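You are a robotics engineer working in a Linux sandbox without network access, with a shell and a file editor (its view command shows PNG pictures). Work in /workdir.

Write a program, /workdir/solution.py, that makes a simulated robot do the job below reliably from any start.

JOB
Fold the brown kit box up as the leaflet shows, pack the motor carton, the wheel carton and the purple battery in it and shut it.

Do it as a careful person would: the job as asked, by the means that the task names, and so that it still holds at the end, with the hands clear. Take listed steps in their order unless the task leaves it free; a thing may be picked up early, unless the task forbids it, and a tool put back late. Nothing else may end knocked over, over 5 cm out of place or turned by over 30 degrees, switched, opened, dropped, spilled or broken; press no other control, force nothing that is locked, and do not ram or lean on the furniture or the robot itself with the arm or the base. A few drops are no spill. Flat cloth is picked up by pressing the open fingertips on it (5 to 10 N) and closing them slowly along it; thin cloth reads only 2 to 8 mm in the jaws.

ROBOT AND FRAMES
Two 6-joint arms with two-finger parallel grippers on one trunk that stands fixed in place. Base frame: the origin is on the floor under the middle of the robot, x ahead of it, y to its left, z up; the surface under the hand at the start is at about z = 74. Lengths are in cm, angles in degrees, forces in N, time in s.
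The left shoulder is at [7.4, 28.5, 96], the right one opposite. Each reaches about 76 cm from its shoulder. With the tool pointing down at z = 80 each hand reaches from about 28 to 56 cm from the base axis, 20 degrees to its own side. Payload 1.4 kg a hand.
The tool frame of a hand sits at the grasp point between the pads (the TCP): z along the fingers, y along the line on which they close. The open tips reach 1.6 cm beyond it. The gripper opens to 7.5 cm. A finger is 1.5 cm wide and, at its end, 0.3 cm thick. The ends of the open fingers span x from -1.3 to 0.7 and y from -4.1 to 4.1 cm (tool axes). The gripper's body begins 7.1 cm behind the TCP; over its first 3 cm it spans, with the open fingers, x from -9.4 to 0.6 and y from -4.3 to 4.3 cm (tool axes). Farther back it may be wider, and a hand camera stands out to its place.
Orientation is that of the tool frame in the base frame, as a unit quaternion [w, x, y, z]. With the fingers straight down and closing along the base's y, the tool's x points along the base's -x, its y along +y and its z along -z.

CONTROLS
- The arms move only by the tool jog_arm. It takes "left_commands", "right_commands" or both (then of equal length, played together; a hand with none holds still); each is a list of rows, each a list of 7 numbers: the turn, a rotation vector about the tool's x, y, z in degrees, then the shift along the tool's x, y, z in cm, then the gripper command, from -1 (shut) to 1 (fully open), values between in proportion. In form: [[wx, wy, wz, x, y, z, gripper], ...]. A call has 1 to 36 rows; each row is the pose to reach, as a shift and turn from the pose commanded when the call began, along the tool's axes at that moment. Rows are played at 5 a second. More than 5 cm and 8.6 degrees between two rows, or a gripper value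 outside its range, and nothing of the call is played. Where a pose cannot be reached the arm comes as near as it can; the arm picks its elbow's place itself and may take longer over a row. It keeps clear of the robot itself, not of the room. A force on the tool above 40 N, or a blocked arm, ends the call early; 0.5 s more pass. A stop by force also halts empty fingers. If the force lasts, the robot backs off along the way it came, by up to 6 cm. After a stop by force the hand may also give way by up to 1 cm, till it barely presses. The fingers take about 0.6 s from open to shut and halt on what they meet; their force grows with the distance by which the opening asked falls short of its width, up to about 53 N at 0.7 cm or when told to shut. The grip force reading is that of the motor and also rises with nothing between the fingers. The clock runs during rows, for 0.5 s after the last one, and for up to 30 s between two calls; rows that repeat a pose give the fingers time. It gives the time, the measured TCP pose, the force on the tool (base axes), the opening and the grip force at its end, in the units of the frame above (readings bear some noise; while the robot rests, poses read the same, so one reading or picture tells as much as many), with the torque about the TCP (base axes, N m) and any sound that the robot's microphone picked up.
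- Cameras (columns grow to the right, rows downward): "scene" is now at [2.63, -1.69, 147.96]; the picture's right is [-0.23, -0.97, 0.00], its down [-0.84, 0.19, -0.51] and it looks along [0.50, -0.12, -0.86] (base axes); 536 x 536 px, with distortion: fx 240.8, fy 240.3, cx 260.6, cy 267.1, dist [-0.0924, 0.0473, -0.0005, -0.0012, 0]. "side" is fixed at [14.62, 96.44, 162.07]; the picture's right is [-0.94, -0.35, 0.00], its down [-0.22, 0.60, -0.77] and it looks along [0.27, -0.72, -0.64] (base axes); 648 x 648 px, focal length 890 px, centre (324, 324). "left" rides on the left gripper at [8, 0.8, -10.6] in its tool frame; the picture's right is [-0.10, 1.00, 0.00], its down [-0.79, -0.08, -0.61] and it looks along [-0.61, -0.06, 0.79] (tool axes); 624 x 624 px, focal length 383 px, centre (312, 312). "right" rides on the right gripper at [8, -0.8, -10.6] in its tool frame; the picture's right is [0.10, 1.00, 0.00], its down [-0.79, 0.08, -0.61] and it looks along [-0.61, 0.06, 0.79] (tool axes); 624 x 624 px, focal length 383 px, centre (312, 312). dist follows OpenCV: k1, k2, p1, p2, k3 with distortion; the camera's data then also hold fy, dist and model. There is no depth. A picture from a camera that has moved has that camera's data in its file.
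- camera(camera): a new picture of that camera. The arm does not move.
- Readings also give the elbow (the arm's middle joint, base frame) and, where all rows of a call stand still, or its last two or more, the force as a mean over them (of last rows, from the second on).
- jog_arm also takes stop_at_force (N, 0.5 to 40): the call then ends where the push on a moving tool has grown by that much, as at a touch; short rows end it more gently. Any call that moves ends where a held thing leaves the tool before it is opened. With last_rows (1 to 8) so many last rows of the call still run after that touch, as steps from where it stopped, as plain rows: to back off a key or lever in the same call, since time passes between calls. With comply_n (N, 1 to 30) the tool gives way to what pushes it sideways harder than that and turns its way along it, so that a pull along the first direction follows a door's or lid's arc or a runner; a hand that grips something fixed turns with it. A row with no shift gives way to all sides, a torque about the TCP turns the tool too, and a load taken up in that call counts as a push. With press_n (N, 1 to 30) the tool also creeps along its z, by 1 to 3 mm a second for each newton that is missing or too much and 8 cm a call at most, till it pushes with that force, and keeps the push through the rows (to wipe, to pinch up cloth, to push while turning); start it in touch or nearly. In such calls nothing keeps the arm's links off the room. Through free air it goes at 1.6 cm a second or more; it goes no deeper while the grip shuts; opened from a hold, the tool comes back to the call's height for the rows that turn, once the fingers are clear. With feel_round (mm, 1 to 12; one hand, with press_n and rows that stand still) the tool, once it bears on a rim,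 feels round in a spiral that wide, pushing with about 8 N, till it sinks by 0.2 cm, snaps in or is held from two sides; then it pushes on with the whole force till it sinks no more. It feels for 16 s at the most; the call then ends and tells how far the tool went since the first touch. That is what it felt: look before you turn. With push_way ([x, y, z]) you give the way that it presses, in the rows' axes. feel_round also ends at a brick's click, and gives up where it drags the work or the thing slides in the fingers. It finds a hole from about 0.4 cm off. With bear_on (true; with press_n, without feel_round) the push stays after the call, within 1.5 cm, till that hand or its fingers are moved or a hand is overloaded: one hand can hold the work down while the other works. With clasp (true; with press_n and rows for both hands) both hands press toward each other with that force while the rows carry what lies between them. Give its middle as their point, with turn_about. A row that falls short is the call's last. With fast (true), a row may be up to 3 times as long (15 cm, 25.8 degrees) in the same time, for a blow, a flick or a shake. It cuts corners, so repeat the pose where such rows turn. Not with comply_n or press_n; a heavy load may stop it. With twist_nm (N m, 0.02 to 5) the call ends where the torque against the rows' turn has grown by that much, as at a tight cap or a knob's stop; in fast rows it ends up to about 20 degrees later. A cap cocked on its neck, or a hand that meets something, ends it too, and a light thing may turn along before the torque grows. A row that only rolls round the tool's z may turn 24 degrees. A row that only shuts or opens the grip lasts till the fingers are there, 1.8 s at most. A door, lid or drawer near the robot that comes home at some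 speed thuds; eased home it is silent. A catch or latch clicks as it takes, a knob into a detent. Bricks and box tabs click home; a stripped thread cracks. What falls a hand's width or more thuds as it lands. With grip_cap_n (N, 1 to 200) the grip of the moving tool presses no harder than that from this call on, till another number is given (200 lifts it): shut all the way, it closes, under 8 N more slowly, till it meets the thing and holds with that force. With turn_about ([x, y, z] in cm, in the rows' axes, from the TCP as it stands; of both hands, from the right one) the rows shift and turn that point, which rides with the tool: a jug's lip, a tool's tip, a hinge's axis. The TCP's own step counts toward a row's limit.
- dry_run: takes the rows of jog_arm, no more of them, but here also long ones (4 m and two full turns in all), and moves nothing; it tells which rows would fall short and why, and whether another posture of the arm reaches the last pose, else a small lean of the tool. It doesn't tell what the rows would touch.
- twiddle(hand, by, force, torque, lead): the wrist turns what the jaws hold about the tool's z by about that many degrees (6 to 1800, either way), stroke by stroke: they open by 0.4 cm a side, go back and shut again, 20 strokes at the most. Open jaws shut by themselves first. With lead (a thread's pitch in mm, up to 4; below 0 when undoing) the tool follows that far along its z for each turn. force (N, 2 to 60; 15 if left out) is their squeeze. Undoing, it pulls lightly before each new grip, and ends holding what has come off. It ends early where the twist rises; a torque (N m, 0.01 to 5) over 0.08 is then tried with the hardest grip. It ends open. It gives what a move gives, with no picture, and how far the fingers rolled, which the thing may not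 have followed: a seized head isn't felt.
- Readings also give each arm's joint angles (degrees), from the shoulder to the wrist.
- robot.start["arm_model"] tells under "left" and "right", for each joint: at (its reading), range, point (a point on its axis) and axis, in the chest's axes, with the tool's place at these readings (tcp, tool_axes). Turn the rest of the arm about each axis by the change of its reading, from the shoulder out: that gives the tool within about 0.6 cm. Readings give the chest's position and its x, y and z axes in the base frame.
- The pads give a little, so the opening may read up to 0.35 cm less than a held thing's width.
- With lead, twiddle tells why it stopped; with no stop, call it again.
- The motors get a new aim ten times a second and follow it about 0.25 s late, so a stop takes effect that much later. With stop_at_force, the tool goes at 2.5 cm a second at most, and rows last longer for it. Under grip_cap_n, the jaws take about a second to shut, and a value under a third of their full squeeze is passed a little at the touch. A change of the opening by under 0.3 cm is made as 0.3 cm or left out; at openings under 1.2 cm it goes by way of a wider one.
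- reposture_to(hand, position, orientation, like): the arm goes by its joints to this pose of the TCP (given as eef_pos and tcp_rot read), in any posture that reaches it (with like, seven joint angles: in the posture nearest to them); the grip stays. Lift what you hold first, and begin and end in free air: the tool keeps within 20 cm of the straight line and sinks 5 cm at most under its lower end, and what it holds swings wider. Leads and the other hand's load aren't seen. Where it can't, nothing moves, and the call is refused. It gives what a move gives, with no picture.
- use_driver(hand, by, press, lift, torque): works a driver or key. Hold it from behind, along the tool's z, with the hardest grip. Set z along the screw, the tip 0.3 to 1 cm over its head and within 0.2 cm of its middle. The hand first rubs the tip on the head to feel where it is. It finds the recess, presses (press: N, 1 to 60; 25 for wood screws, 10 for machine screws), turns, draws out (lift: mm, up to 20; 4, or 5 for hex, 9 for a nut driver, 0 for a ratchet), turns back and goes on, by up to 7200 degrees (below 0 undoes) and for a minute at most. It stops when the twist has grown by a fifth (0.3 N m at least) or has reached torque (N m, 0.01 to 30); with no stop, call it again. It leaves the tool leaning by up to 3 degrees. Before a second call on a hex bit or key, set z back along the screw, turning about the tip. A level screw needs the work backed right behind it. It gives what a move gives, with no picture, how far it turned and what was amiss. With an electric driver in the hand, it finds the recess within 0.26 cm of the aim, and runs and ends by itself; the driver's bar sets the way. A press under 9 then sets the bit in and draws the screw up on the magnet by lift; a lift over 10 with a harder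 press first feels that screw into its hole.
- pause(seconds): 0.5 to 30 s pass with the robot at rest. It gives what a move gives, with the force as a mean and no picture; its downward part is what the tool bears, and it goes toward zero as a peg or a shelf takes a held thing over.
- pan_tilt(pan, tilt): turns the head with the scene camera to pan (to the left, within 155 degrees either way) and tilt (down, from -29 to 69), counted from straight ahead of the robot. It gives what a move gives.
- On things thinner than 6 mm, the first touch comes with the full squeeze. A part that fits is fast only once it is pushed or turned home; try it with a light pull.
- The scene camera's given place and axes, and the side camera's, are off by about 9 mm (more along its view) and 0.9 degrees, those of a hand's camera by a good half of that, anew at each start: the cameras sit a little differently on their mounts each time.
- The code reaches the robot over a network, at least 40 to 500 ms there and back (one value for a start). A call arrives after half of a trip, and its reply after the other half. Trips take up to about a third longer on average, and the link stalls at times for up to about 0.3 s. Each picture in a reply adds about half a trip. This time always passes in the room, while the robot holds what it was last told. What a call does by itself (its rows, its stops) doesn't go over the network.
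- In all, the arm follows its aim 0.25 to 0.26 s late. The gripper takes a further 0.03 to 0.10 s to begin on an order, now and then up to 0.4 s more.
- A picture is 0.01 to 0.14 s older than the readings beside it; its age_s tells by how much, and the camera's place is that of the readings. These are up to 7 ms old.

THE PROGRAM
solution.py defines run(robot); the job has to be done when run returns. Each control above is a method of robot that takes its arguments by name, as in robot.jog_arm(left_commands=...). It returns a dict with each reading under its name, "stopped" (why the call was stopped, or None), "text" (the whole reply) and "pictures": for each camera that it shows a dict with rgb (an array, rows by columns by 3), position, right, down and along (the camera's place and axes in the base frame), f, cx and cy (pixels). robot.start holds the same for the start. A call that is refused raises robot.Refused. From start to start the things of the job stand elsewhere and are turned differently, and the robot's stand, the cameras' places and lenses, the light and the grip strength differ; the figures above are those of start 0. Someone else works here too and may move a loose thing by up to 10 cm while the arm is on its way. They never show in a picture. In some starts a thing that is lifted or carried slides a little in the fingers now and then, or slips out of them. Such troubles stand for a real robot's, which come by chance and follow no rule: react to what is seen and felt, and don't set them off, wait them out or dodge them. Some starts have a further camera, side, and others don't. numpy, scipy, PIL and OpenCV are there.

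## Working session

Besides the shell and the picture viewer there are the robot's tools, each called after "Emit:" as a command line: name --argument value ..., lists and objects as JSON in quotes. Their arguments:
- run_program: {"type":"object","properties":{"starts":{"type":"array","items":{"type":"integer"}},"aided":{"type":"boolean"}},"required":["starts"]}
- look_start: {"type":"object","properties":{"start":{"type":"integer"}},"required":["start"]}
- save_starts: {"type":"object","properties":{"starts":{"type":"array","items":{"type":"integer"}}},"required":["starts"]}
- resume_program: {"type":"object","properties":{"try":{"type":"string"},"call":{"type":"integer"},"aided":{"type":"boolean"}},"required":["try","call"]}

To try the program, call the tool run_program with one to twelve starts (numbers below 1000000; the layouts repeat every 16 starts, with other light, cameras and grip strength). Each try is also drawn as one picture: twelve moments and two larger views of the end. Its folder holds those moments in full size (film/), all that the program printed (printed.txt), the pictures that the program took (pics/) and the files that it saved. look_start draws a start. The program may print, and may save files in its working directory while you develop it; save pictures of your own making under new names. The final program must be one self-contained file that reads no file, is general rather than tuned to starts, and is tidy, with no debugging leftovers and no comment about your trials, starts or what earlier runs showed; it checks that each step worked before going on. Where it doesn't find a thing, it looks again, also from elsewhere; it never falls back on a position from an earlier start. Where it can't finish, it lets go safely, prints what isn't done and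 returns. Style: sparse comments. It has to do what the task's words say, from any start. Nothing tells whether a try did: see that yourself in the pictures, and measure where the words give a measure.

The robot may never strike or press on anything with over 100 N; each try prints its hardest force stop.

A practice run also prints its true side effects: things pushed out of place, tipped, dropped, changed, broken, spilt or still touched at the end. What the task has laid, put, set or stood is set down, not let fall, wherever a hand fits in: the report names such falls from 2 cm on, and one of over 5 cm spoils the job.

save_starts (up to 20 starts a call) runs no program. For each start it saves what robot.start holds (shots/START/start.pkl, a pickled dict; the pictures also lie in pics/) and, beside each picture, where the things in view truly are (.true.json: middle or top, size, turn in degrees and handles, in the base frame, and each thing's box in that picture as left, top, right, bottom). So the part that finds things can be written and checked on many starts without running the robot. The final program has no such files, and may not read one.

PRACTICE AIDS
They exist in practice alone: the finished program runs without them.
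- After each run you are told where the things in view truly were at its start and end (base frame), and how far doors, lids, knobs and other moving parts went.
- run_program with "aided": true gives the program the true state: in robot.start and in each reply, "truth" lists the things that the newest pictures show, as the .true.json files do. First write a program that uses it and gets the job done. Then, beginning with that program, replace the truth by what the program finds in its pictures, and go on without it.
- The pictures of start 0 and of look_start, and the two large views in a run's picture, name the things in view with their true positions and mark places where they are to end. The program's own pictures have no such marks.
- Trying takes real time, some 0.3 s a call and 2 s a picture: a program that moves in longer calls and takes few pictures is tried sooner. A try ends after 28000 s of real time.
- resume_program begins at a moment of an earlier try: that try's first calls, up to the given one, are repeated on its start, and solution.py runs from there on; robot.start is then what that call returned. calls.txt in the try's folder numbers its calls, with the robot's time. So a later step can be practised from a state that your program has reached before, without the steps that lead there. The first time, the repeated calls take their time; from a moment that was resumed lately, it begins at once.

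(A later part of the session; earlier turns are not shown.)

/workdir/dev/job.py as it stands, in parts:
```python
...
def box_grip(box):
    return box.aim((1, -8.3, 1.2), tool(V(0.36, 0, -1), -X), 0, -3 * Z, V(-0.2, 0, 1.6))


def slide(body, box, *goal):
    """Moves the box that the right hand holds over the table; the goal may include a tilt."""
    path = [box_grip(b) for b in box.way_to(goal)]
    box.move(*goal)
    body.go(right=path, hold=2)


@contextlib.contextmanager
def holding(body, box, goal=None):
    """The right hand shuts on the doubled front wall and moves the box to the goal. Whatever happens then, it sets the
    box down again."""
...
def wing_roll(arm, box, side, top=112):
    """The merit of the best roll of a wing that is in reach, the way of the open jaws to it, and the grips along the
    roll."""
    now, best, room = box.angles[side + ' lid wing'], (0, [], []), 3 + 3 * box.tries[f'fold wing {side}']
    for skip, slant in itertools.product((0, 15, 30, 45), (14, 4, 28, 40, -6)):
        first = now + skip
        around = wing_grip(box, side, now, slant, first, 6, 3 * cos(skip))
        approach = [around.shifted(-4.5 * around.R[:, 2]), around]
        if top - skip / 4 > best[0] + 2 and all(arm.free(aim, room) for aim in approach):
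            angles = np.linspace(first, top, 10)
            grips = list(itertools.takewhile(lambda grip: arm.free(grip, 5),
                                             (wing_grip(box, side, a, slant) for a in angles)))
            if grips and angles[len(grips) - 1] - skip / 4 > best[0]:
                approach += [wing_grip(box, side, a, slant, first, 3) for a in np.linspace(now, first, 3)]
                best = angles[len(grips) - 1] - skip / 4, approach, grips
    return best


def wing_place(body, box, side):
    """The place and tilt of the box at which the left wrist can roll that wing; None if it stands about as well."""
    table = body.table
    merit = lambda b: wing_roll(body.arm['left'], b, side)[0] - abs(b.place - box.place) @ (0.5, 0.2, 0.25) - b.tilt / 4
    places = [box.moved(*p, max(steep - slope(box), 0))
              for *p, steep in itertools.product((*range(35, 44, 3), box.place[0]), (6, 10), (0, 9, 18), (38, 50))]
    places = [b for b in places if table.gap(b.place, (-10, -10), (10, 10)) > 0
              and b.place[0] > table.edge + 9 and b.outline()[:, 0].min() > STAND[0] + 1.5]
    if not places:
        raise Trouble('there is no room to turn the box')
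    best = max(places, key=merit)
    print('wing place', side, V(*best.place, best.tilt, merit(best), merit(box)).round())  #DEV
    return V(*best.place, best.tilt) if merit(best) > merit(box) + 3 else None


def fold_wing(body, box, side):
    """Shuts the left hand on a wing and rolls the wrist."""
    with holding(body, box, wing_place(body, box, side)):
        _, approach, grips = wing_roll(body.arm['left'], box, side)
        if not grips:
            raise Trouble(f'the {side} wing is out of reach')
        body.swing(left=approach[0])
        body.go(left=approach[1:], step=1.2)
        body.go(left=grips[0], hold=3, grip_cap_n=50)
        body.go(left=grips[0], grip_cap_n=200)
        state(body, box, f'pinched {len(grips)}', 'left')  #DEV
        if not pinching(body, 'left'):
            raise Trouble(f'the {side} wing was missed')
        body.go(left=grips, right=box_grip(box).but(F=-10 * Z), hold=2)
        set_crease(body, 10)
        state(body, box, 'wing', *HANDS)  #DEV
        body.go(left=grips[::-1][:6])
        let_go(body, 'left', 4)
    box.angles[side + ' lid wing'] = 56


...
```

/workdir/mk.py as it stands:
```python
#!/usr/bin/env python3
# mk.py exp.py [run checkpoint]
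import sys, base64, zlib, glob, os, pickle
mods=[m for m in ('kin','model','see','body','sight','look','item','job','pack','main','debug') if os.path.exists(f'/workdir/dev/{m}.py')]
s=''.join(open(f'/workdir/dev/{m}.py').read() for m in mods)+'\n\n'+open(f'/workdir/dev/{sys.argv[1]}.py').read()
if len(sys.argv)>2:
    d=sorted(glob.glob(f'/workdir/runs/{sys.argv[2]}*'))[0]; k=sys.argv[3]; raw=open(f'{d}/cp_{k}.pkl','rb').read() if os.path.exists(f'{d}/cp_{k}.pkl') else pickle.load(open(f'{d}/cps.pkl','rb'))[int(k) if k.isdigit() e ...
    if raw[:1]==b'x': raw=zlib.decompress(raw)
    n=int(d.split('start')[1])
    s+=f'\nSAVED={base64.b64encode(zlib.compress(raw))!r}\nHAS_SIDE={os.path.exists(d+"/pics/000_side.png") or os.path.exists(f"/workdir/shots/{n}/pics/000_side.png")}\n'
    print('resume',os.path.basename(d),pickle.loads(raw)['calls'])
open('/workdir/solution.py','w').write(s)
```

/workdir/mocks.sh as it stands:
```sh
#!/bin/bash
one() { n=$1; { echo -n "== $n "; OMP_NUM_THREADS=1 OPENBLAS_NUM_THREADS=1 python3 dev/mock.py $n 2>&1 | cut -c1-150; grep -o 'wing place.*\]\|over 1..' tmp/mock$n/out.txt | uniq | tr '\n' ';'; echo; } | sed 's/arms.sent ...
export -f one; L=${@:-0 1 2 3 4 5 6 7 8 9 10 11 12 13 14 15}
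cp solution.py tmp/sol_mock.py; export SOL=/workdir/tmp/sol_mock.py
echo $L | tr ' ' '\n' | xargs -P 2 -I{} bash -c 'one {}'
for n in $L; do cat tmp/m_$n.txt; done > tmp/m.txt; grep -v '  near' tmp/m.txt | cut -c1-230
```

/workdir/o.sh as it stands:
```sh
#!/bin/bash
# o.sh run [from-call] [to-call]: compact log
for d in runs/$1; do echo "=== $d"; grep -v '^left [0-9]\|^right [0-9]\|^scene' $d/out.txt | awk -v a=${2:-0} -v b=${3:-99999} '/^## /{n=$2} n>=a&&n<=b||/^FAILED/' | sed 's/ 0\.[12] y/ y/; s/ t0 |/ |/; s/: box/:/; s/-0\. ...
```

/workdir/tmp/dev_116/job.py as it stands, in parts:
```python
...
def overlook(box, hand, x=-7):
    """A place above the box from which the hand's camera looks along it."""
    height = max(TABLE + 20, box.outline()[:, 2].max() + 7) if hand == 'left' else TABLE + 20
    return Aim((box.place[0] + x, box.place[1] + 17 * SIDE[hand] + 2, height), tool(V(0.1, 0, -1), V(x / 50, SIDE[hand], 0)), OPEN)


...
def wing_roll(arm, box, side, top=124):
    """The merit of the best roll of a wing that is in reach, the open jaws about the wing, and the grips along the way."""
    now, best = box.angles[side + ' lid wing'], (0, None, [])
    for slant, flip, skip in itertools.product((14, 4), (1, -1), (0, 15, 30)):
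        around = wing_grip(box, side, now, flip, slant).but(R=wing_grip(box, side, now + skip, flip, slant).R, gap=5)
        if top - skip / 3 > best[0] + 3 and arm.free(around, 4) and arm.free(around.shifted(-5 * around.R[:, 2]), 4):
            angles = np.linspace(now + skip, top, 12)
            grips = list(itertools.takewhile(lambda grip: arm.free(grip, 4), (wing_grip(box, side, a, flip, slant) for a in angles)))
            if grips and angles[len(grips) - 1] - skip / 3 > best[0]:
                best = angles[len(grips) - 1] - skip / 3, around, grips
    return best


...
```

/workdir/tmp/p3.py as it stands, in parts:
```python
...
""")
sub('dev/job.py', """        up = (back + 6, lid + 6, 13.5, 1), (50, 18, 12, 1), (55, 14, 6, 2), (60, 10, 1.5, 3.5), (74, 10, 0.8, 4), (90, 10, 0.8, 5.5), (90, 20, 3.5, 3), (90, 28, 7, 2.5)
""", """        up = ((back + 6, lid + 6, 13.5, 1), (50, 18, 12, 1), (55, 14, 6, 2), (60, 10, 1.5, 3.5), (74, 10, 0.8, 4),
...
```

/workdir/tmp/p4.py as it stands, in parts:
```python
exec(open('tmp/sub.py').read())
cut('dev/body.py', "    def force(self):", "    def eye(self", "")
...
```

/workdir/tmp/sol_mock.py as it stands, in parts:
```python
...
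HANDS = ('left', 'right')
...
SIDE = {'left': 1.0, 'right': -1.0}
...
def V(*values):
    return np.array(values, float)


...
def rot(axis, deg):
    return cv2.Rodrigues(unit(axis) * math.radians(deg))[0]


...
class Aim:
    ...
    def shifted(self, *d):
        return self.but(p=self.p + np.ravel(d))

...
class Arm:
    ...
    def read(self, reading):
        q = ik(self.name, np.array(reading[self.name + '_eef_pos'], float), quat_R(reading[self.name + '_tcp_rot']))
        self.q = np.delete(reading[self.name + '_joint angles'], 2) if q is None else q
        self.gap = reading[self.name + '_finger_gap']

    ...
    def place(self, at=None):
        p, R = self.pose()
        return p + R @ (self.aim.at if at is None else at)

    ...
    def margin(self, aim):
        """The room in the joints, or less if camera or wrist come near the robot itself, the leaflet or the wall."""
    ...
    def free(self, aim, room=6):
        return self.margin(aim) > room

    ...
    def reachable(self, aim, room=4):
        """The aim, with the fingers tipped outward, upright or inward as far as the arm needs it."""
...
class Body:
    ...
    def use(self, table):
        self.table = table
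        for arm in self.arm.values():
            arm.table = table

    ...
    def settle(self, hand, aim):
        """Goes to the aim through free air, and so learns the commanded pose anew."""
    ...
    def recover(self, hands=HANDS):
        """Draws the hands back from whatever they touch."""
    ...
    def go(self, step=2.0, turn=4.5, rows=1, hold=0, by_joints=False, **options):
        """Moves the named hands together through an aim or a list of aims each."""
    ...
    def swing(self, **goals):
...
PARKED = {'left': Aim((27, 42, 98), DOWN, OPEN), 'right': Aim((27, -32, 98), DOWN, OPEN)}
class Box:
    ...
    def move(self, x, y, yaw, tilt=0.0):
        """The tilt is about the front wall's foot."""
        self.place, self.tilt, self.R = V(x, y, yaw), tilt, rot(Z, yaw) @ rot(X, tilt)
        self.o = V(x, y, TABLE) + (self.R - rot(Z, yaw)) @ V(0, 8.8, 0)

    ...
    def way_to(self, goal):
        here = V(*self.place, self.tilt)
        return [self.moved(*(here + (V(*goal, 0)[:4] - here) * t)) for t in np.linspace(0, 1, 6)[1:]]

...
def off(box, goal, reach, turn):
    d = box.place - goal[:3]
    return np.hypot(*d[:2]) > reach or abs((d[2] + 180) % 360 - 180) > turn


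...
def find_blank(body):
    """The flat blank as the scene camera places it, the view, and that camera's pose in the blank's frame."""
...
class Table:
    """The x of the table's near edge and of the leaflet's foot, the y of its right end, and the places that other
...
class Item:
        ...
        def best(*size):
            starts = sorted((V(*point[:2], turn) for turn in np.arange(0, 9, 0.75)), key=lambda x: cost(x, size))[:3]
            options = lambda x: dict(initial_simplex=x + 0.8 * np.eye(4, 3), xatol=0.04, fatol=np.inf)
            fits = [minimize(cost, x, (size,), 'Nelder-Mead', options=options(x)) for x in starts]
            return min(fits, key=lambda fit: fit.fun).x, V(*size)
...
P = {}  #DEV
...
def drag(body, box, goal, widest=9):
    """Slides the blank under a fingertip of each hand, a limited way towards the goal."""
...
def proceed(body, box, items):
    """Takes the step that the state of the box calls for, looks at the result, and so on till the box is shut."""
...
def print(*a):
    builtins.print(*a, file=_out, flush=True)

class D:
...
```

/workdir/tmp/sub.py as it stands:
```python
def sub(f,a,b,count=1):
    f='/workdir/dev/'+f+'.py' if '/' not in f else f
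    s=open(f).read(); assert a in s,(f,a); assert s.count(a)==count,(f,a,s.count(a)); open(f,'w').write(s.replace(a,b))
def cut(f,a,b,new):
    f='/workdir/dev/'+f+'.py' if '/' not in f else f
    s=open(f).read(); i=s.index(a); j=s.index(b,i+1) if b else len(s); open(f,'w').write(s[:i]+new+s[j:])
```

Emit:
resume_program --try "158_start114" --call 336 --aided true

```text
start 114: the program ran to its end; ended at 831 s after 10 calls; force stops 0; side effects: none; picture: runs/160_start114/film.png
truly, at the start (base frame, cm): brown kit box middle [49.2, 17.0, 74.1], turned 1.0 degrees; motor carton middle [49.7, -8.0, 75.9], turned 0.0 degrees; brown kit box inside top [49.2, 17.2, 74.3], turned 1.0 degrees; wheel carton middle [49.5, -15.5, 75.6], turned 0.0 degrees; purple battery middle [49.3, -23.0, 75.2], turned -5.0 degrees; brown kit box left side middle [37.7, 16.8, 74.1], turned to 0.0 degrees (shut 90.0, open 0.0); brown kit box left front ear middle [37.9, 5.5, 74.1], turned to -0.0 degrees (shut 90.0, open 0.0); brown kit box left back ear middle [37.4, 27.8, 74.1], turned to 0.0 degrees (shut 90.0, open 0.0); brown kit box front wall middle [49.5, 6.0, 74.1], turned to -0.0 degrees (shut 90.0, open 0.0); brown kit box wall top middle [49.5, 3.2, 74.1], turned to -0.0 degrees (shut 90.0, open 0.0); brown kit box inner wall middle [49.6, 0.5, 74.1], turned to 0.0 degrees (shut 90.0, open 0.0); brown kit box back wall middle [49.0, 28.1, 74.1], turned to -0.0 degrees (shut 90.0, open 0.0); blue parts tray middle [49.5, -15.5, 74.6], turned -2.0 degrees; brown kit box left lid wing middle [38.2, 38.7, 74.1], turned to 0.0 degrees (shut 90.0, open 0.0); brown kit box right side middle [60.8, 17.3, 74.1], turned to 0.0 degrees (shut 90.0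, open 0.0); brown kit box right front ear middle [61.0, 6.1, 74.1], turned to -0.0 degrees (shut 90.0, open 0.0)
truly, at the end (base frame, cm): brown kit box middle [41.0, 8.2, 74.1], turned 15.0 degrees; motor carton middle [50.4, -8.0, 75.9], turned -1.0 degrees; brown kit box inside top [40.9, 8.3, 74.3], turned 15.0 degrees; wheel carton middle [49.9, -15.5, 75.6], turned -1.0 degrees; purple battery middle [49.5, -23.0, 75.2], turned -7.0 degrees; brown kit box wall top middle [43.2, 0.1, 79.0], turned to 82.6 degrees (shut 90.0, open 0.0); brown kit box inner wall middle [43.1, 0.5, 76.7], turned to 96.4 degrees (shut 90.0, open 0.0); brown kit box front wall middle [43.3, -0.2, 76.6], turned to 89.4 degrees (shut 90.0, open 0.0); brown kit box left front ear middle [37.2, -1.5, 76.6], turned to 89.6 degrees (shut 90.0, open 0.0); brown kit box right front ear middle [49.2, 1.8, 76.6], turned to 89.6 degrees (shut 90.0, open 0.0); brown kit box left side middle [32.1, 5.8, 76.6], turned to 89.8 degrees (shut 90.0, open 0.0); brown kit box right side middle [49.8, 10.6, 76.6], turned to 89.8 degrees (shut 90.0, open 0.0); brown kit box right lid wing middle [45.7, 30.8, 80.0], turned to 0.1 degrees (shut 90.0, open 0.0); brown kit box left back ear middle [32.5, 14.5, 76.6], turned to 89.6 degrees (shut 90.0, open 0.0); brown kit box lid flap middle [33.2, 36.5, 84.4], turned to 1.2 degrees (shut 90.0, open 0.0); brown kit box right back ear middle [45.0, 17.9, 76.6], turned to 91.3 degrees (shut 90.0, open 0.0)
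truly, parts that move: brown kit box left side turns from 90 (shut) to 0 (open) degrees: 0 at the start, 0 to 89.8 on the way, 89.8 at the end; brown kit box left front ear turns from 90 (shut) to 0 (open) degrees: -0 at the start, -0 to 89.6 on the way, 89.6 at the end; brown kit box left back ear turns from 90 (shut) to 0 (open) degrees: 0 at the start, 0 to 89.7 on the way, 89.6 at the end; brown kit box front wall turns from 90 (shut) to 0 (open) degrees: -0 at the start, -0 to 89.7 on the way, 89.4 at the end; brown kit box wall top turns from 90 (shut) to 0 (open) degrees: -0 at the start, -0 to 83.1 on the way, 82.6 at the end; brown kit box inner wall turns from 90 (shut) to 0 (open) degrees: 0 at the start, 0 to 97.5 on the way, 96.4 at the end; brown kit box back wall turns from 90 (shut) to 0 (open) degrees: -0 at the start, -0 to 33 on the way, 33 at the end; brown kit box left lid wing turns from 90 (shut) to 0 (open) degrees: 0 at the start, 0 to 65.9 on the way, 65.9 at the end
```

```bash
cd /workdir && ./o.sh 160_start114 | cut -c1-200
```

```text
=== runs/160_start114
[336 807s] before: -0.5 0.1 y-0 | BW 33 LBE 90 LLW 66 | l -3.8,20.0,20.0 e 0.3,-0.1,0 F 0,0,-1 g 7.5/0
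wing place right [ 41.  10.  18.  18. 105.   0.]
[339 816s] taken: -0.5 -0.1 y-0 | BW 33 LLW 66 | r 1.1,-8.5,1.1 e 0.1,-0.2,-0.1 F -0,0,-2 g 0.8/59
[340 818s] slid: -0.6 -0.5 0 y0 t16 | BW 30 LLW 66 | l -0.7,24.8,10.2 e 0.2,-0.2,0.1 F 0,-0,-1 g 7.5/0
[341 820s] swing 0.25: -0.6 -0.5 y0 t16 | BW 30 LLW 66 | l 3.8,25.6,9.2 e 0.1,-0.1,-0.3 F -1,1,2 g 6.0/0
[342 822s] swing 0.5: -0.6 -0.4 0 y0 t16 | BW 28 LLW 66 | l 5.6,26.1,8.8 e 0.1,-0.1,-0.1 F -0,0,1 g 6.0/0
[343 824s] swing 0.75: -0.6 -0.4 0 y0 t17 | BW 26 | l 7.8,27.0,8.9 e 0.1,-0,0 F -0,0,0 g 6.0/0
[344 826s] swing 1: -0.6 -0.4 0 y0 t17 | BW 26 | l 10.6,28.7,9.4 e 0.1,0.1,0 F -0,-0,-0 g 6.0/0
peak MB 99 cpu 2
```

```bash
cd /workdir && grep -n "^def slide" -A6 dev/job.py && cat > tmp/p5.py <<'EOF'
exec(open('tmp/sub.py').read())
cut('dev/job.py', "def slide(", "@contextlib", '''def slide(body, box, *goal):
    """Moves the box that the right hand holds. If the goal includes a tilt, the left hand makes way for the lid."""
    way = box.way_to(goal)
    if way[-1].tilt > box.tilt:
        body.swing(left=overlook(way[-1], 'left'))
    box.move(*goal)
    body.go(right=[box_grip(b) for b in way], hold=2)


''')
sub('dev/job.py', """        approach = [around.shifted(-4.5 * around.R[:, 2]), around]
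        if top - skip / 4 > best[0] + 2 and all(arm.free(aim, room) for aim in approach):
""", """        beside = around.shifted(-SIDE[side] * skip / 30 * box.R @ X)
        back = beside.shifted(-4.5 * around.R[:, 2])
        approach = [back.shifted(6 * Z), back, beside, around]
        if top - skip / 3 > best[0] + 2 and all(arm.free(aim, room) for aim in approach[1:]):
""")
sub('dev/job.py', "- skip / 4", "- skip / 3", 2)
sub('dev/job.py', "(0.5, 0.2, 0.25) - b.tilt / 4", "(0.5, 0.2, 0.1) - b.tilt / 4")
sub('dev/job.py', """        body.swing(left=approach[0])
""", """        print('wing room', [round(body.arm['left'].margin(body.arm['left'].reachable(a))) for a in approach[:2]], round(np.linalg.norm(approach[2].p - approach[3].p) * 30), len(grips))  #DEV
        body.swing(left=approach[0])
""")
EOF
python3 tmp/p5.py; sed -i "s/grep -o 'wing place.\*\\\\]\\\\|over 1..'/grep -o 'wing place.*\\\\]\\\\|wing room.*'/" mocks.sh; ./mk.py e54; ./mocks.sh 2>&1 | sed 's/wing place//g; s/wing room//g; s/  */ /g' | cut -c1-200
```

```text
381:def slide(body, box, *goal):
382-    """Moves the box that the right hand holds over the table; the goal may include a tilt."""
383-    path = [box_grip(b) for b in box.way_to(goal)]
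384-    box.move(*goal)
385-    body.go(right=path, hold=2)
386-
387-
== 0 mock ok 867
 left [40. 6. 18. 10. 96. 0.]; [15, 15] 30 10; right [ 40. 6. 18. 0. 112. 112.]; [5, 15] 0 10;
== 1 mock ok 912
 left [41. 6. 18. 10. 97. 0.]; [16, 15] 30 10; right [ 41. 6. 18. 0. 112. 112.]; [5, 14] 0 10;
== 2 mock ok 883
 left [41. 10. 9. 10. 93. 0.]; [10, 6] 45 10; right [ 38. 6. 18. 0. 109. 87.]; [5, 17] 0 10;
== 3 mock ok 821
 left [41. 6. 18. 10. 96. 0.]; [16, 15] 30 10; right [ 41. 6. 18. 0. 112. 112.]; [5, 14] 0 10;
== 4 mock ok 862
 left [41. 6. 18. 10. 96. 0.]; [16, 15] 30 10; right [ 41. 6. 18. 0. 112. 112.]; [5, 14] 0 10;
== 5 mock ok 889
 left [45. 6. 9. 10. 97. 0.]; [9, 7] 30 10; right [ 45. 6. 18. 0. 111. 100.]; [5, 8] 0 10;
== 6 mock ok 906
 left [44. 6. 18. 10. 97. 0.]; [8, 7] 30 10; right [ 44. 6. 18. 0. 112. 112.]; [5, 10] 0 10;
== 7 mock ok 846
 left [41. 6. 18. 10. 95. 0.]; [16, 15] 30 10; right [ 41. 6. 18. 0. 112. 112.]; [5, 14] 0 10;
== 8 mock ok 889
 left [36. 6. 9. 10. 93. 0.]; [9, 9] 45 10; right [ 36. 6. 18. 0. 111. 93.]; [6, 18] 0 10;
== 9 mock ok 879
 left [36. 6. 9. 10. 93. 0.]; [12, 9] 45 10; right [ 36. 6. 18. 0. 111. 93.]; [6, 17] 0 10;
== 10 mock ok 841
 left [41. 6. 18. 10. 95. 0.]; [16, 15] 30 10; right [ 41. 6. 18. 0. 112. 112.]; [5, 14] 0 10;
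== 11 mock ok 845
 left [41. 6. 18. 10. 95. 0.]; [16, 15] 30 10; right [ 41. 6. 18. 0. 112. 112.]; [5, 14] 0 10;
== 12 mock ok 841
 left [41. 6. 18. 10. 95. 0.]; [16, 15] 30 10; right [ 41. 6. 18. 0. 112. 112.]; [5, 14] 0 10;
== 13 mock ok 873
 left [38. 6. 9. 10. 92. 0.]; [13, 10] 45 10; right [ 38. 6. 18. 0. 111. 90.]; [5, 17] 0 10;
== 14 mock ok 907
 left [44. 6. 18. 10. 97. 0.]; [16, 15] 30 10; right [ 44. 6. 18. 0. 112. 112.]; [5, 11] 0 10;
== 15 mock ok 908
 left [41. 6. 18. 10. 96. 0.]; [16, 15] 30 10; right [ 41. 6. 18. 0. 112. 112.]; [5, 14] 0 10;
```

```bash
cd /workdir && cat > dev/e76.py <<'EOF'
P.update(aided=1, stop=('press wing',))
def exp(body, box):
    proceed(body, box, D.items)
EOF
grep "^## " runs/158_start114/out.txt | grep -n "raise back\|fold wing" | head -3; ./mk.py e76 158_start114 $(grep "^## .*raise back" runs/158_start114/out.txt | head -1 | cut -d' ' -f2)
```

```text
14:## 274 raise back
15:## 293 fold wing left
16:## 314 fold wing left
resume 158_start114 274
```

Emit:
resume_program --try "158_start114" --call 274 --aided true

```text
start 114: the program ran to its end; ended at 834 s after 66 calls; force stops 0; side effects: none; picture: runs/161_start114/film.png
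truly, at the start (base frame, cm): brown kit box middle [49.2, 17.0, 74.1], turned 1.0 degrees; motor carton middle [49.7, -8.0, 75.9], turned 0.0 degrees; brown kit box inside top [49.2, 17.2, 74.3], turned 1.0 degrees; wheel carton middle [49.5, -15.5, 75.6], turned 0.0 degrees; purple battery middle [49.3, -23.0, 75.2], turned -5.0 degrees; brown kit box left side middle [37.7, 16.8, 74.1], turned to 0.0 degrees (shut 90.0, open 0.0); brown kit box left front ear middle [37.9, 5.5, 74.1], turned to -0.0 degrees (shut 90.0, open 0.0); brown kit box left back ear middle [37.4, 27.8, 74.1], turned to 0.0 degrees (shut 90.0, open 0.0); brown kit box front wall middle [49.5, 6.0, 74.1], turned to -0.0 degrees (shut 90.0, open 0.0); brown kit box wall top middle [49.5, 3.2, 74.1], turned to -0.0 degrees (shut 90.0, open 0.0); brown kit box inner wall middle [49.6, 0.5, 74.1], turned to 0.0 degrees (shut 90.0, open 0.0); brown kit box back wall middle [49.0, 28.1, 74.1], turned to -0.0 degrees (shut 90.0, open 0.0); blue parts tray middle [49.5, -15.5, 74.6], turned -2.0 degrees; brown kit box left lid wing middle [38.2, 38.7, 74.1], turned to 0.0 degrees (shut 90.0, open 0.0); brown kit box right side middle [60.8, 17.3, 74.1], turned to 0.0 degrees (shut 90.0, open 0.0); brown kit box right front ear middle [61.0, 6.1, 74.1], turned to -0.0 degrees (shut 90.0, open 0.0)
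truly, at the end (base frame, cm): brown kit box middle [38.3, 8.1, 74.1], turned 15.0 degrees; motor carton middle [50.4, -8.0, 75.9], turned -1.0 degrees; brown kit box inside top [38.2, 8.3, 74.3], turned 15.0 degrees; wheel carton middle [49.9, -15.5, 75.6], turned -1.0 degrees; purple battery middle [49.5, -23.0, 75.2], turned -7.0 degrees; brown kit box lid flap middle [31.0, 34.5, 87.6], turned to 1.2 degrees (shut 90.0, open 0.0); brown kit box lid middle [33.1, 26.7, 81.6], turned to 1.7 degrees (shut 90.0, open 0.0); brown kit box left lid wing middle [24.2, 23.4, 83.2], turned to 66.0 degrees (shut 90.0, open 0.0); brown kit box right lid wing middle [42.8, 28.7, 83.0], turned to 51.8 degrees (shut 90.0, open 0.0); brown kit box left front ear middle [34.5, -1.6, 76.6], turned to 89.6 degrees (shut 90.0, open 0.0); brown kit box wall top middle [40.5, 0.1, 79.0], turned to 82.5 degrees (shut 90.0, open 0.0); brown kit box front wall middle [40.6, -0.3, 76.6], turned to 89.4 degrees (shut 90.0, open 0.0); brown kit box inner wall middle [40.4, 0.4, 76.7], turned to 96.5 degrees (shut 90.0, open 0.0); brown kit box left side middle [29.4, 5.7, 76.6], turned to 89.8 degrees (shut 90.0, open 0.0); brown kit box back wall middle [35.4, 18.4, 75.5], turned to 34.3 degrees (shut 90.0, open 0.0); brown kit box left back ear middle [29.8, 14.4, 76.6], turned to 89.7 degrees (shut 90.0, open 0.0)
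truly, parts that move: brown kit box left side turns from 90 (shut) to 0 (open) degrees: 0 at the start, 0 to 150.1 on the way, 89.8 at the end; brown kit box left front ear turns from 90 (shut) to 0 (open) degrees: -0 at the start, -36.4 to 166.8 on the way, 89.6 at the end; brown kit box left back ear turns from 90 (shut) to 0 (open) degrees: 0 at the start, -36.9 to 169.2 on the way, 89.7 at the end; brown kit box front wall turns from 90 (shut) to 0 (open) degrees: -0 at the start, -0.1 to 90.6 on the way, 89.4 at the end; brown kit box wall top turns from 90 (shut) to 0 (open) degrees: -0 at the start, -0 to 97.6 on the way, 82.5 at the end; brown kit box inner wall turns from 90 (shut) to 0 (open) degrees: 0 at the start, 0 to 108.8 on the way, 96.5 at the end; brown kit box back wall turns from 90 (shut) to 0 (open) degrees: -0 at the start, -0 to 34.3 on the way, 34.3 at the end; brown kit box left lid wing turns from 90 (shut) to 0 (open) degrees: 0 at the start, 0 to 112.5 on the way, 66 at the end
```

```bash
cd /workdir && ./o.sh 161_start114 | grep -v taken | cut -c1-200; python3 tmp/wstat.py 161
```

```text
=== runs/161_start114
## 274 raise back
[282 680s] pinched: -0.5 -0.1 0 y0 t31 | LID -3 | l -0.2,30.7,-0.6 e -0.2,-0.3,0 F -1,1,-0 g 0.2/60 | r 0.8,-8.4,1.1 e -0.2,-0.1,-0.1 F -1,-0,-1 g 0.8/59
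[283 685s] up: 0.1 -0.2 0.3 y-1 t1 | BW 90 LID 16 FLAP -8 | l 0.3,3.6,21.7 e 0.3,0.2,0.4 F -0,-1,2 g 0.2/59 | r 1.1,-8.3,1.3 e 0.1,0,0.1 F 0,0,-4 g 0.8/59
[294 705s] look q 1.62 at [40.5 11.9 -0.3] moved [ 0.3 -0.2 -0.4] BW 36 LBE 90 RBE 91
## 294 fold wing left
wing place left [41. 10.  0. 14. 93.  0.]
wing room [11, 11] 45 10
[303 730s] pinched 10: -0.7 -0.2 y1 t14 | BW 38 LBE 90 LLW 45 | l -10.3,21.4,11.7 e -0.1,-0.3,0.1 F 1,1,-1 g 0.2/59
[305 746s] wing: -0.3 -0.2 0.3 y-1 t15 | BW 37 LBE 90 LLW 112 | l -8.0,21.6,12.0 e -0.1,0.1,0.1 F 0,-0,0 g 0.2/59 | r 1.2,-8.4,1.2 e 0.2,-0.1,0 F -1,-3,-9 g 0.8/59
[317 767s] look q 1.66 at [40.7  9.8  0. ] moved [ 0.2 -0.2  0. ] BW 36 LBE 90 LLW 66 RBE 91
## 317 fold wing right
wing place right [ 38.  10.  18.   3. 108.   0.]
wing room [4, 7] 0 10
[326 795s] pinched 10: -0.7 -0.1 0 y-1 t2 | BW 36 RBE 91 | l 11.0,23.0,10.3 e 0.1,0.2,0 F 0,-1,-0 g 0.2/59
[328 813s] wing: -0.8 -0.3 -0.1 y0 t1 | BW 34 LID 3 RBE 91 RLW 110 | l 7.4,21.7,11.7 e -0.5,0,-0.2 F 0,-1,-1 g 0.2/59 | r 0.9,-8.6,1.3 e -0.1,-0.3,0.1 F -0,-0,-9 g 0.8/59
[340 834s] look q 1.62 at [38.2  9.5 17.7] moved [ 0.2 -0.5 -0.3] BW 35 LBE 90 LLW 70 RBE 91 RLW 51
## 340 press wing left
peak MB 249 cpu 20
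161_start114 l ok   (45, 40) yaw 0 tilt 14 now 3 tip [-9.1 26.2  0.8] aim [-10.2  26.    1.8] dslope 3 ['LLW 45'] F 1,1,-1
161_start114 r ok   (0, 4) yaw 18 tilt 3 now 1 tip [11.5 26.5  0.1] aim [10.9 26.   0.2] dslope 0 [] F 0,-1,-0
```

```bash
cd /workdir && cat > dev/e77.py <<'EOF'
P.update(aided=1, stop=('start far',))
_survey = survey
def survey(body):
    for h in HANDS: body.settle(h, PARKED[h])
    t = D.T['brown kit box']['centre']
    yaw = {47: -165, 40: -95, 49: -140, 38: 178}[int(t[0])]
    goal = V(*(V(43, 10) - rot(Z, yaw)[:2, 1] * 7.4), yaw)
    for _ in range(9):
        box, view, _ = find_blank(body); body.use(Table(view, box))
        print('pre', box.place.round(1), body.table.edge)
        if not off(box, goal, 6, 12): break
        try: drag(body, box, goal)
        except Trouble as why: print('pre', why); body.recover()
        body.swing(**PARKED)
    print('=== real survey')
    return _survey(body)
def exp(body, box):
    proceed(body, box, D.items)
EOF
./mk.py e77
```

```text
(no output)
```

Emit:
run_program --starts '[128,135,130,131]' --aided true

```text
start 128: the program ran to its end; ended at 320 s after 99 calls; force stops 0; side effects: none; picture: runs/162_start128/film.png
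truly, at the start (base frame, cm): brown kit box middle [47.5, 4.8, 74.1], turned 3.0 degrees; motor carton middle [43.5, -32.7, 75.9], turned 139.0 degrees; brown kit box inside top [47.5, 5.0, 74.3], turned 3.0 degrees; wheel carton middle [48.7, -27.3, 75.6], turned 139.0 degrees; purple battery middle [53.9, -21.9, 75.2], turned 134.0 degrees; brown kit box left side middle [35.9, 4.3, 74.1], turned to 0.0 degrees (shut 90.0, open 0.0); brown kit box left front ear middle [36.5, -6.9, 74.1], turned to -0.0 degrees (shut 90.0, open 0.0); brown kit box left back ear middle [35.5, 15.3, 74.1], turned to 0.0 degrees (shut 90.0, open 0.0); brown kit box front wall middle [48.0, -6.2, 74.1], turned to -0.0 degrees (shut 90.0, open 0.0); brown kit box back wall middle [47.0, 15.9, 74.1], turned to -0.0 degrees (shut 90.0, open 0.0); brown kit box left lid wing middle [36.0, 26.3, 74.1], turned to 0.0 degrees (shut 90.0, open 0.0); brown kit box wall top middle [48.1, -9.0, 74.1], turned to -0.0 degrees (shut 90.0, open 0.0); brown kit box inner wall middle [48.2, -11.7, 74.1], turned to 0.0 degrees (shut 90.0, open 0.0); blue parts tray middle [48.7, -27.3, 74.6], turned 137.0 degrees; brown kit box lid middle [46.5, 26.4, 74.1], turned to 0.0 degrees (shut 90.0, open 0.0); brown kit box right side middle [59.0, 5.3, 74.1], turned to 0.0 degrees (shut 90.0, open 0.0)
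truly, at the end (base frame, cm): brown kit box middle [36.7, 12.7, 74.2], turned -3.0 degrees; motor carton middle [43.4, -33.1, 75.9], turned 138.0 degrees; brown kit box inside top [36.7, 12.9, 74.3], turned -3.0 degrees; wheel carton middle [48.6, -27.6, 75.6], turned 138.0 degrees; purple battery middle [53.8, -22.2, 75.2], turned 133.0 degrees; brown kit box left lid wing middle [27.5, 35.2, 74.2], turned to 0.6 degrees (shut 90.0, open 0.0); brown kit box lid flap middle [38.6, 44.4, 74.2], turned to 0.4 degrees (shut 90.0, open 0.0); brown kit box lid middle [38.0, 34.3, 74.1], turned to 0.0 degrees (shut 90.0, open 0.0); brown kit box left back ear middle [25.8, 24.4, 74.2], turned to 0.5 degrees (shut 90.0, open 0.0); brown kit box back wall middle [37.4, 23.7, 74.2], turned to -0.0 degrees (shut 90.0, open 0.0); blue parts tray middle [48.6, -27.6, 74.6], turned 136.0 degrees; brown kit box right lid wing middle [48.5, 34.0, 74.2], turned to 0.6 degrees (shut 90.0, open 0.0); brown kit box right back ear middle [48.9, 23.0, 74.2], turned to 0.4 degrees (shut 90.0, open 0.0); brown kit box left side middle [25.2, 13.4, 74.2], turned to 0.3 degrees (shut 90.0, open 0.0); brown kit box inner wall middle [35.7, -3.8, 74.2], turned to -0.0 degrees (shut 90.0, open 0.0); brown kit box wall top middle [35.9, -1.1, 74.2], turned to 0.0 degrees (shut 90.0, open 0.0)
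truly, parts that move: brown kit box left side turns from 90 (shut) to 0 (open) degrees: 0 at the start, -0.1 to 0.3 on the way, 0.3 at the end; brown kit box left front ear turns from 90 (shut) to 0 (open) degrees: -0 at the start, -0 to 0.3 on the way, 0.1 at the end; brown kit box left back ear turns from 90 (shut) to 0 (open) degrees: 0 at the start, 0 to 0.5 on the way, 0.5 at the end; brown kit box front wall turns from 90 (shut) to 0 (open) degrees: -0 at the start, -0.3 to 0.1 on the way, 0.1 at the end; brown kit box back wall turns from 90 (shut) to 0 (open) degrees: -0 at the start, -0 to 0.1 on the way, -0 at the end; brown kit box left lid wing turns from 90 (shut) to 0 (open) degrees: 0 at the start, 0 to 0.6 on the way, 0.6 at the end; brown kit box wall top turns from 90 (shut) to 0 (open) degrees: -0 at the start, -0 to -0 on the way, 0 at the end; brown kit box inner wall turns from 90 (shut) to 0 (open) degrees: 0 at the start, 0 to 0 on the way, -0 at the end

start 135: the program ran to its end; ended at 318 s after 91 calls; force stops 0; side effects: none; picture: runs/162_start135/film.png
truly, at the start (base frame, cm): brown kit box middle [40.4, 7.0, 74.1], turned -10.0 degrees; motor carton middle [48.2, -26.7, 75.9], turned -36.0 degrees; brown kit box inside top [40.4, 7.2, 74.3], turned -10.0 degrees; wheel carton middle [43.6, -32.7, 75.6], turned -36.0 degrees; purple battery middle [39.0, -38.6, 75.2], turned -41.0 degrees; brown kit box left front ear middle [27.0, -2.1, 74.1], turned to -0.0 degrees (shut 90.0, open 0.0); brown kit box left side middle [29.0, 9.0, 74.1], turned to 0.0 degrees (shut 90.0, open 0.0); brown kit box front wall middle [38.4, -3.9, 74.1], turned to -0.0 degrees (shut 90.0, open 0.0); blue parts tray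 middle [43.6, -32.7, 74.6], turned -38.0 degrees; brown kit box wall top middle [38.0, -6.6, 74.1], turned to -0.0 degrees (shut 90.0, open 0.0); brown kit box inner wall middle [37.5, -9.2, 74.1], turned to 0.0 degrees (shut 90.0, open 0.0); brown kit box left back ear middle [30.9, 19.9, 74.1], turned to 0.0 degrees (shut 90.0, open 0.0); brown kit box back wall middle [42.3, 17.9, 74.1], turned to -0.0 degrees (shut 90.0, open 0.0); brown kit box right front ear middle [49.8, -6.0, 74.1], turned to -0.0 degrees (shut 90.0, open 0.0); brown kit box right side middle [51.8, 5.0, 74.1], turned to 0.0 degrees (shut 90.0, open 0.0); brown kit box left lid wing middle [33.7, 30.5, 74.1], turned to 0.0 degrees (shut 90.0, open 0.0)
truly, at the end (base frame, cm): brown kit box middle [37.5, 12.3, 74.1], turned -4.0 degrees; motor carton middle [48.2, -26.7, 75.9], turned -36.0 degrees; brown kit box inside top [37.5, 12.5, 74.3], turned -4.0 degrees; wheel carton middle [43.6, -32.7, 75.6], turned -36.0 degrees; purple battery middle [39.0, -38.6, 75.2], turned -41.0 degrees; brown kit box left lid wing middle [28.5, 34.9, 74.2], turned to 0.7 degrees (shut 90.0, open 0.0); brown kit box lid flap middle [39.7, 44.0, 74.2], turned to 0.4 degrees (shut 90.0, open 0.0); brown kit box lid middle [39.0, 33.9, 74.1], turned to 0.0 degrees (shut 90.0, open 0.0); blue parts tray middle [43.6, -32.7, 74.6], turned -38.0 degrees; brown kit box left back ear middle [26.7, 24.1, 74.2], turned to 0.3 degrees (shut 90.0, open 0.0); brown kit box back wall middle [38.3, 23.4, 74.1], turned to -0.0 degrees (shut 90.0, open 0.0); brown kit box right lid wing middle [49.5, 33.5, 74.2], turned to 0.7 degrees (shut 90.0, open 0.0); brown kit box inner wall middle [36.4, -4.1, 74.2], turned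 to -0.2 degrees (shut 90.0, open 0.0); brown kit box left side middle [26.0, 13.1, 74.2], turned to 0.3 degrees (shut 90.0, open 0.0); brown kit box right back ear middle [49.8, 22.6, 74.2], turned to 0.4 degrees (shut 90.0, open 0.0); brown kit box wall top middle [36.6, -1.5, 74.2], turned to -0.0 degrees (shut 90.0, open 0.0)
truly, parts that move: brown kit box left front ear turns from 90 (shut) to 0 (open) degrees: -0 at the start, -0 to 0.2 on the way, 0.2 at the end; brown kit box left side turns from 90 (shut) to 0 (open) degrees: 0 at the start, 0 to 0.3 on the way, 0.3 at the end; brown kit box front wall turns from 90 (shut) to 0 (open) degrees: -0 at the start, -0 to 0.3 on the way, 0.2 at the end; brown kit box wall top turns from 90 (shut) to 0 (open) degrees: -0 at the start, -0.3 to -0 on the way, -0 at the end; brown kit box inner wall turns from 90 (shut) to 0 (open) degrees: 0 at the start, -0.5 to 0 on the way, -0.2 at the end; brown kit box left back ear turns from 90 (shut) to 0 (open) degrees: 0 at the start, 0 to 0.3 on the way, 0.3 at the end; brown kit box back wall turns from 90 (shut) to 0 (open) degrees: -0 at the start, -0 to -0 on the way, -0 at the end; brown kit box right front ear turns from 90 (shut) to 0 (open) degrees: -0 at the start, -0 to 0.2 on the way, 0.2 at the end

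start 130: the program ran to its end; ended at 307 s after 106 calls; force stops 0; side effects: kit tray was pushed out of place; picture: runs/162_start130/film.png
truly, at the start (base frame, cm): brown kit box middle [49.2, 17.0, 74.1], turned 1.0 degrees; motor carton middle [49.7, -8.0, 75.9], turned 0.0 degrees; brown kit box inside top [49.2, 17.2, 74.3], turned 1.0 degrees; wheel carton middle [49.5, -15.5, 75.6], turned 0.0 degrees; purple battery middle [49.3, -23.0, 75.2], turned -5.0 degrees; brown kit box left side middle [37.6, 16.8, 74.1], turned to 0.0 degrees (shut 90.0, open 0.0); brown kit box left back ear middle [37.4, 27.8, 74.1], turned to 0.0 degrees (shut 90.0, open 0.0); brown kit box left front ear middle [37.9, 5.5, 74.1], turned to -0.0 degrees (shut 90.0, open 0.0); brown kit box back wall middle [48.9, 28.1, 74.1], turned to -0.0 degrees (shut 90.0, open 0.0); brown kit box front wall middle [49.5, 6.0, 74.1], turned to -0.0 degrees (shut 90.0, open 0.0); blue parts tray middle [49.5, -15.5, 74.6], turned -2.0 degrees; brown kit box wall top middle [49.5, 3.2, 74.1], turned to -0.0 degrees (shut 90.0, open 0.0); brown kit box inner wall middle [49.6, 0.5, 74.1], turned to 0.0 degrees (shut 90.0, open 0.0); brown kit box left lid wing middle [38.1, 38.7, 74.1], turned to 0.0 degrees (shut 90.0, open 0.0); brown kit box right side middle [60.8, 17.3, 74.1], turned to 0.0 degrees (shut 90.0, open 0.0); brown kit box lid middle [48.7, 38.7, 74.1], turned to 0.0 degrees (shut 90.0, open 0.0)
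truly, at the end (base frame, cm): brown kit box middle [37.4, 12.5, 74.2], turned -5.0 degrees; motor carton middle [47.6, -15.2, 75.9], turned 7.0 degrees; brown kit box inside top [37.4, 12.6, 74.3], turned -5.0 degrees; wheel carton middle [48.2, -22.7, 75.6], turned 7.0 degrees; purple battery middle [48.8, -30.2, 75.2], turned 2.0 degrees; brown kit box left lid wing middle [28.9, 35.3, 74.2], turned to 1.0 degrees (shut 90.0, open 0.0); brown kit box lid flap middle [40.3, 44.1, 74.2], turned to 0.3 degrees (shut 90.0, open 0.0); brown kit box lid middle [39.4, 34.0, 74.1], turned to 0.0 degrees (shut 90.0, open 0.0); brown kit box left back ear middle [26.9, 24.5, 74.2], turned to 0.7 degrees (shut 90.0, open 0.0); brown kit box back wall middle [38.4, 23.5, 74.2], turned to -0.0 degrees (shut 90.0, open 0.0); brown kit box right lid wing middle [49.9, 33.3, 74.2], turned to 0.7 degrees (shut 90.0, open 0.0); blue parts tray middle [48.2, -22.8, 74.6], turned 5.0 degrees; brown kit box left side middle [25.9, 13.5, 74.2], turned to 0.6 degrees (shut 90.0, open 0.0); brown kit box right back ear middle [49.9, 22.4, 74.2], turned to 0.3 degrees (shut 90.0, open 0.0); brown kit box inner wall middle [35.9, -4.0, 74.2], turned to 0.2 degrees (shut 90.0, open 0.0); brown kit box wall top middle [36.1, -1.3, 74.2], turned to 0.3 degrees (shut 90.0, open 0.0)
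truly, parts that move: brown kit box left side turns from 90 (shut) to 0 (open) degrees: 0 at the start, 0 to 0.7 on the way, 0.6 at the end; brown kit box left back ear turns from 90 (shut) to 0 (open) degrees: 0 at the start, 0 to 0.7 on the way, 0.7 at the end; brown kit box left front ear turns from 90 (shut) to 0 (open) degrees: -0 at the start, -0.1 to 0.2 on the way, 0 at the end; brown kit box back wall turns from 90 (shut) to 0 (open) degrees: -0 at the start, -0 to 0.1 on the way, -0 at the end; brown kit box front wall turns from 90 (shut) to 0 (open) degrees: -0 at the start, -0.4 to 0.1 on the way, 0.1 at the end; brown kit box wall top turns from 90 (shut) to 0 (open) degrees: -0 at the start, -0 to 0.4 on the way, 0.3 at the end; brown kit box inner wall turns from 90 (shut) to 0 (open) degrees: 0 at the start, 0 to 0.3 on the way, 0.2 at the end; brown kit box left lid wing turns from 90 (shut) to 0 (open) degrees: 0 at the start, 0 to 1 on the way, 1 at the end

start 131: the program ran to its end; ended at 348 s after 102 calls; force stops 0; side effects: none; picture: runs/162_start131/film.png
truly, at the start (base frame, cm): brown kit box middle [38.3, 10.3, 74.1], turned 4.0 degrees; motor carton middle [39.7, -20.1, 75.9], turned 8.0 degrees; brown kit box inside top [38.3, 10.5, 74.3], turned 4.0 degrees; wheel carton middle [40.4, -27.6, 75.6], turned 8.0 degrees; purple battery middle [41.2, -35.0, 75.2], turned 3.0 degrees; brown kit box left side middle [26.8, 9.6, 74.1], turned to 0.0 degrees (shut 90.0, open 0.0); brown kit box left front ear middle [27.5, -1.6, 74.1], turned to -0.0 degrees (shut 90.0, open 0.0); brown kit box left back ear middle [26.1, 20.6, 74.1], turned to 0.0 degrees (shut 90.0, open 0.0); brown kit box front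 wall middle [39.0, -0.7, 74.1], turned to -0.0 degrees (shut 90.0, open 0.0); brown kit box wall top middle [39.1, -3.5, 74.1], turned to -0.0 degrees (shut 90.0, open 0.0); brown kit box inner wall middle [39.3, -6.1, 74.1], turned to 0.0 degrees (shut 90.0, open 0.0); brown kit box back wall middle [37.6, 21.4, 74.1], turned to -0.0 degrees (shut 90.0, open 0.0); blue parts tray middle [40.4, -27.6, 74.6], turned 6.0 degrees; brown kit box right side middle [49.8, 11.1, 74.1], turned to 0.0 degrees (shut 90.0, open 0.0); brown kit box right front ear middle [50.5, -0.2, 74.1], turned to -0.0 degrees (shut 90.0, open 0.0); brown kit box left lid wing middle [26.4, 31.6, 74.1], turned to 0.0 degrees (shut 90.0, open 0.0)
truly, at the end (base frame, cm): brown kit box middle [40.4, 11.7, 74.2], turned 4.0 degrees; motor carton middle [39.7, -20.1, 75.9], turned 8.0 degrees; brown kit box inside top [40.4, 11.9, 74.3], turned 4.0 degrees; wheel carton middle [40.4, -27.6, 75.6], turned 8.0 degrees; purple battery middle [41.2, -35.0, 75.2], turned 3.0 degrees; brown kit box left lid wing middle [28.4, 32.9, 74.2], turned to 0.4 degrees (shut 90.0, open 0.0); brown kit box lid flap middle [38.3, 43.4, 74.2], turned to 0.4 degrees (shut 90.0, open 0.0); blue parts tray middle [40.4, -27.6, 74.6], turned 6.0 degrees; brown kit box lid middle [38.9, 33.3, 74.1], turned to 0.0 degrees (shut 90.0, open 0.0); brown kit box left back ear middle [28.1, 21.9, 74.2], turned to 0.8 degrees (shut 90.0, open 0.0); brown kit box back wall middle [39.7, 22.8, 74.2], turned to -0.0 degrees (shut 90.0, open 0.0); brown kit box right lid wing middle [49.5, 34.3, 74.2], turned to 0.4 degrees (shut 90.0, open 0.0); brown kit box inner wall middle [41.5, -4.8, 74.2], turned to 0.5 degrees (shut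 90.0, open 0.0); brown kit box right back ear middle [51.2, 23.5, 74.2], turned to 0.6 degrees (shut 90.0, open 0.0); brown kit box left front ear middle [29.7, -0.3, 74.2], turned to 0.4 degrees (shut 90.0, open 0.0); brown kit box left side middle [28.9, 10.9, 74.2], turned to 0.4 degrees (shut 90.0, open 0.0)
truly, parts that move: brown kit box left side turns from 90 (shut) to 0 (open) degrees: 0 at the start, 0 to 0.5 on the way, 0.4 at the end; brown kit box left front ear turns from 90 (shut) to 0 (open) degrees: -0 at the start, -0 to 0.5 on the way, 0.4 at the end; brown kit box left back ear turns from 90 (shut) to 0 (open) degrees: 0 at the start, 0 to 1.1 on the way, 0.8 at the end; brown kit box front wall turns from 90 (shut) to 0 (open) degrees: -0 at the start, -0 to 0.3 on the way, 0 at the end; brown kit box wall top turns from 90 (shut) to 0 (open) degrees: -0 at the start, -0 to 0.5 on the way, 0.4 at the end; brown kit box inner wall turns from 90 (shut) to 0 (open) degrees: 0 at the start, 0 to 0.6 on the way, 0.5 at the end; brown kit box back wall turns from 90 (shut) to 0 (open) degrees: -0 at the start, -0 to 0.4 on the way, -0 at the end; brown kit box right side turns from 90 (shut) to 0 (open) degrees: 0 at the start, 0 to 0.3 on the way, 0.2 at the end
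```

```bash
cd /workdir && for r in runs/162*; do echo $r; grep "^pre\|^===\|^scene\|^survey\|FAILED\|!!\|^## " $r/out.txt | cut -c1-110 | sed 's/  */ /g' | tr '\n' ';'; echo; done
```

```text
runs/162_start128
pre [48.8 3.9 2.1] 27.5;pre [ 40.7 1.5 -19.7] 27.25;pre [ 35.9 4. -40.7] 27.25;pre [ 33.5 4.9 -53.3] 27.25;pre [ 32.8 9.4 -77.9] 27.25;pre [ 33.2 12.8 -104.9] 27.25;pre [ 34.2 14.8 -133.9] 27.25;pre [ 39.2 17. -158.1] 27.25;=== real survey;scene [ 39.16 16.97 -158.04] [38.5 12. 0. ];scene [ 33.61 23.24 -126.65] [38.5 12. 0. ];scene [ 32.96 20.16 -103.08] [38.5 12. 0. ];scene [ 33.41 17.87 -80.07] [38.5 12. 0. ];scene [ 34.48 13.72 -48.58] [38.5 12. 0. ];scene [ 37.08 11.93 -14.82] [38.5 12. 0. ];scene [38.25 11.76 -3.78] None;## 99 start far side;
runs/162_start130
pre [48.6 16.9 1.4] 25.0;pre [ 39.1 8.5 -26.4] 25.0; !! 10 right hand out of reach, approached as far as the arm can: row 28 (row 28: the arm would meet the rob;pre [ 29. 4.2 -51.5] 25.25; !! 18 right hand out of reach, approached as far as the arm can: row 24 (row 24: the arm would meet the rob; !! 19 right hand out of reach, approached as far as the arm can: row 1 (row 1: the arm would meet the robot;pre [ 28.5 4.4 -55.7] 25.25; !! 27 right hand out of reach, approached as far as the arm can: row 23 (row 23: the arm would meet the rob;pre [ 28.5 4.4 -56.6] 25.0; !! 35 right hand out of reach, approached as far as the arm can: row 22 (row 22: the arm would meet the rob;pre [ 27. 7.1 -64.6] 25.0;pre [ 26.8 6.2 -69.5] 25.0;pre [ 26.7 6.1 -71.4] 25.0;pre [ 26.7 6.1 -72.9] 25.0;=== real survey;scene [ 26.62 5.99 -74.11] [38.5 12. 0. ];scene [ 29.32 14.52 -39.31] [38.5 12. 0. ];scene [ 34.5 12.84 -15.07] [38.5 12. 0. ];scene [37.11 12.28 -5. ] None;## 106 start far side;
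runs/162_start131
pre [37.9 10.7 3.9] 22.0;pre [34.6 5.6 27.9] 22.0;pre [35.4 7.1 37.7] 22.0;pre [36.8 9.3 46.6] 22.0;pre [36.7 9.7 68.6] 22.0;pre [38.3 14.1 90.2] 22.0;pre [39.6 14.5 94. ] 22.0;pre [39.6 14.8 95.3] 22.0;pre [39.7 15.1 96.8] 22.0;=== real survey;scene [39.7 15.45 98.76] [38.5 12. 0. ];scene [37.5 15.38 73.7 ] [38.5 12. 0. ];scene [35.46 12.72 56.4 ] [38.5 12. 0. ];scene [41.42 13.38 31.12] [38.5 12. 0. ];scene [40.01 12.03 12.06] [38.5 12. 0. ];scene [39.93 12.08 4.39] None;## 102 start far side;
runs/162_start135
pre [ 40.5 6.7 -10.2] 22.0; !! 5 right hand out of reach, approached as far as the arm can: row 28 (row 28: the arm would meet the robo;pre [ 30.9 3.3 -27.8] 22.0;pre [ 27.7 2.5 -42.1] 22.0;pre [ 27.7 2.4 -45.7] 22.0;pre [ 27.6 2.1 -48. ] 22.0;pre [ 27.8 2. -49.3] 22.0;pre [ 27.6 1.3 -50.1] 22.0;pre [ 27.7 1.2 -50.2] 22.0;pre [ 27.7 1.1 -50.5] 22.0;=== real survey;scene [ 27.62 1.04 -50.56] [38.5 12. 0. ];scene [ 35.89 9.53 -17.22] [38.5 12. 0. ];scene [37.77 11.99 -4.18] None;## 91 start far side;
```

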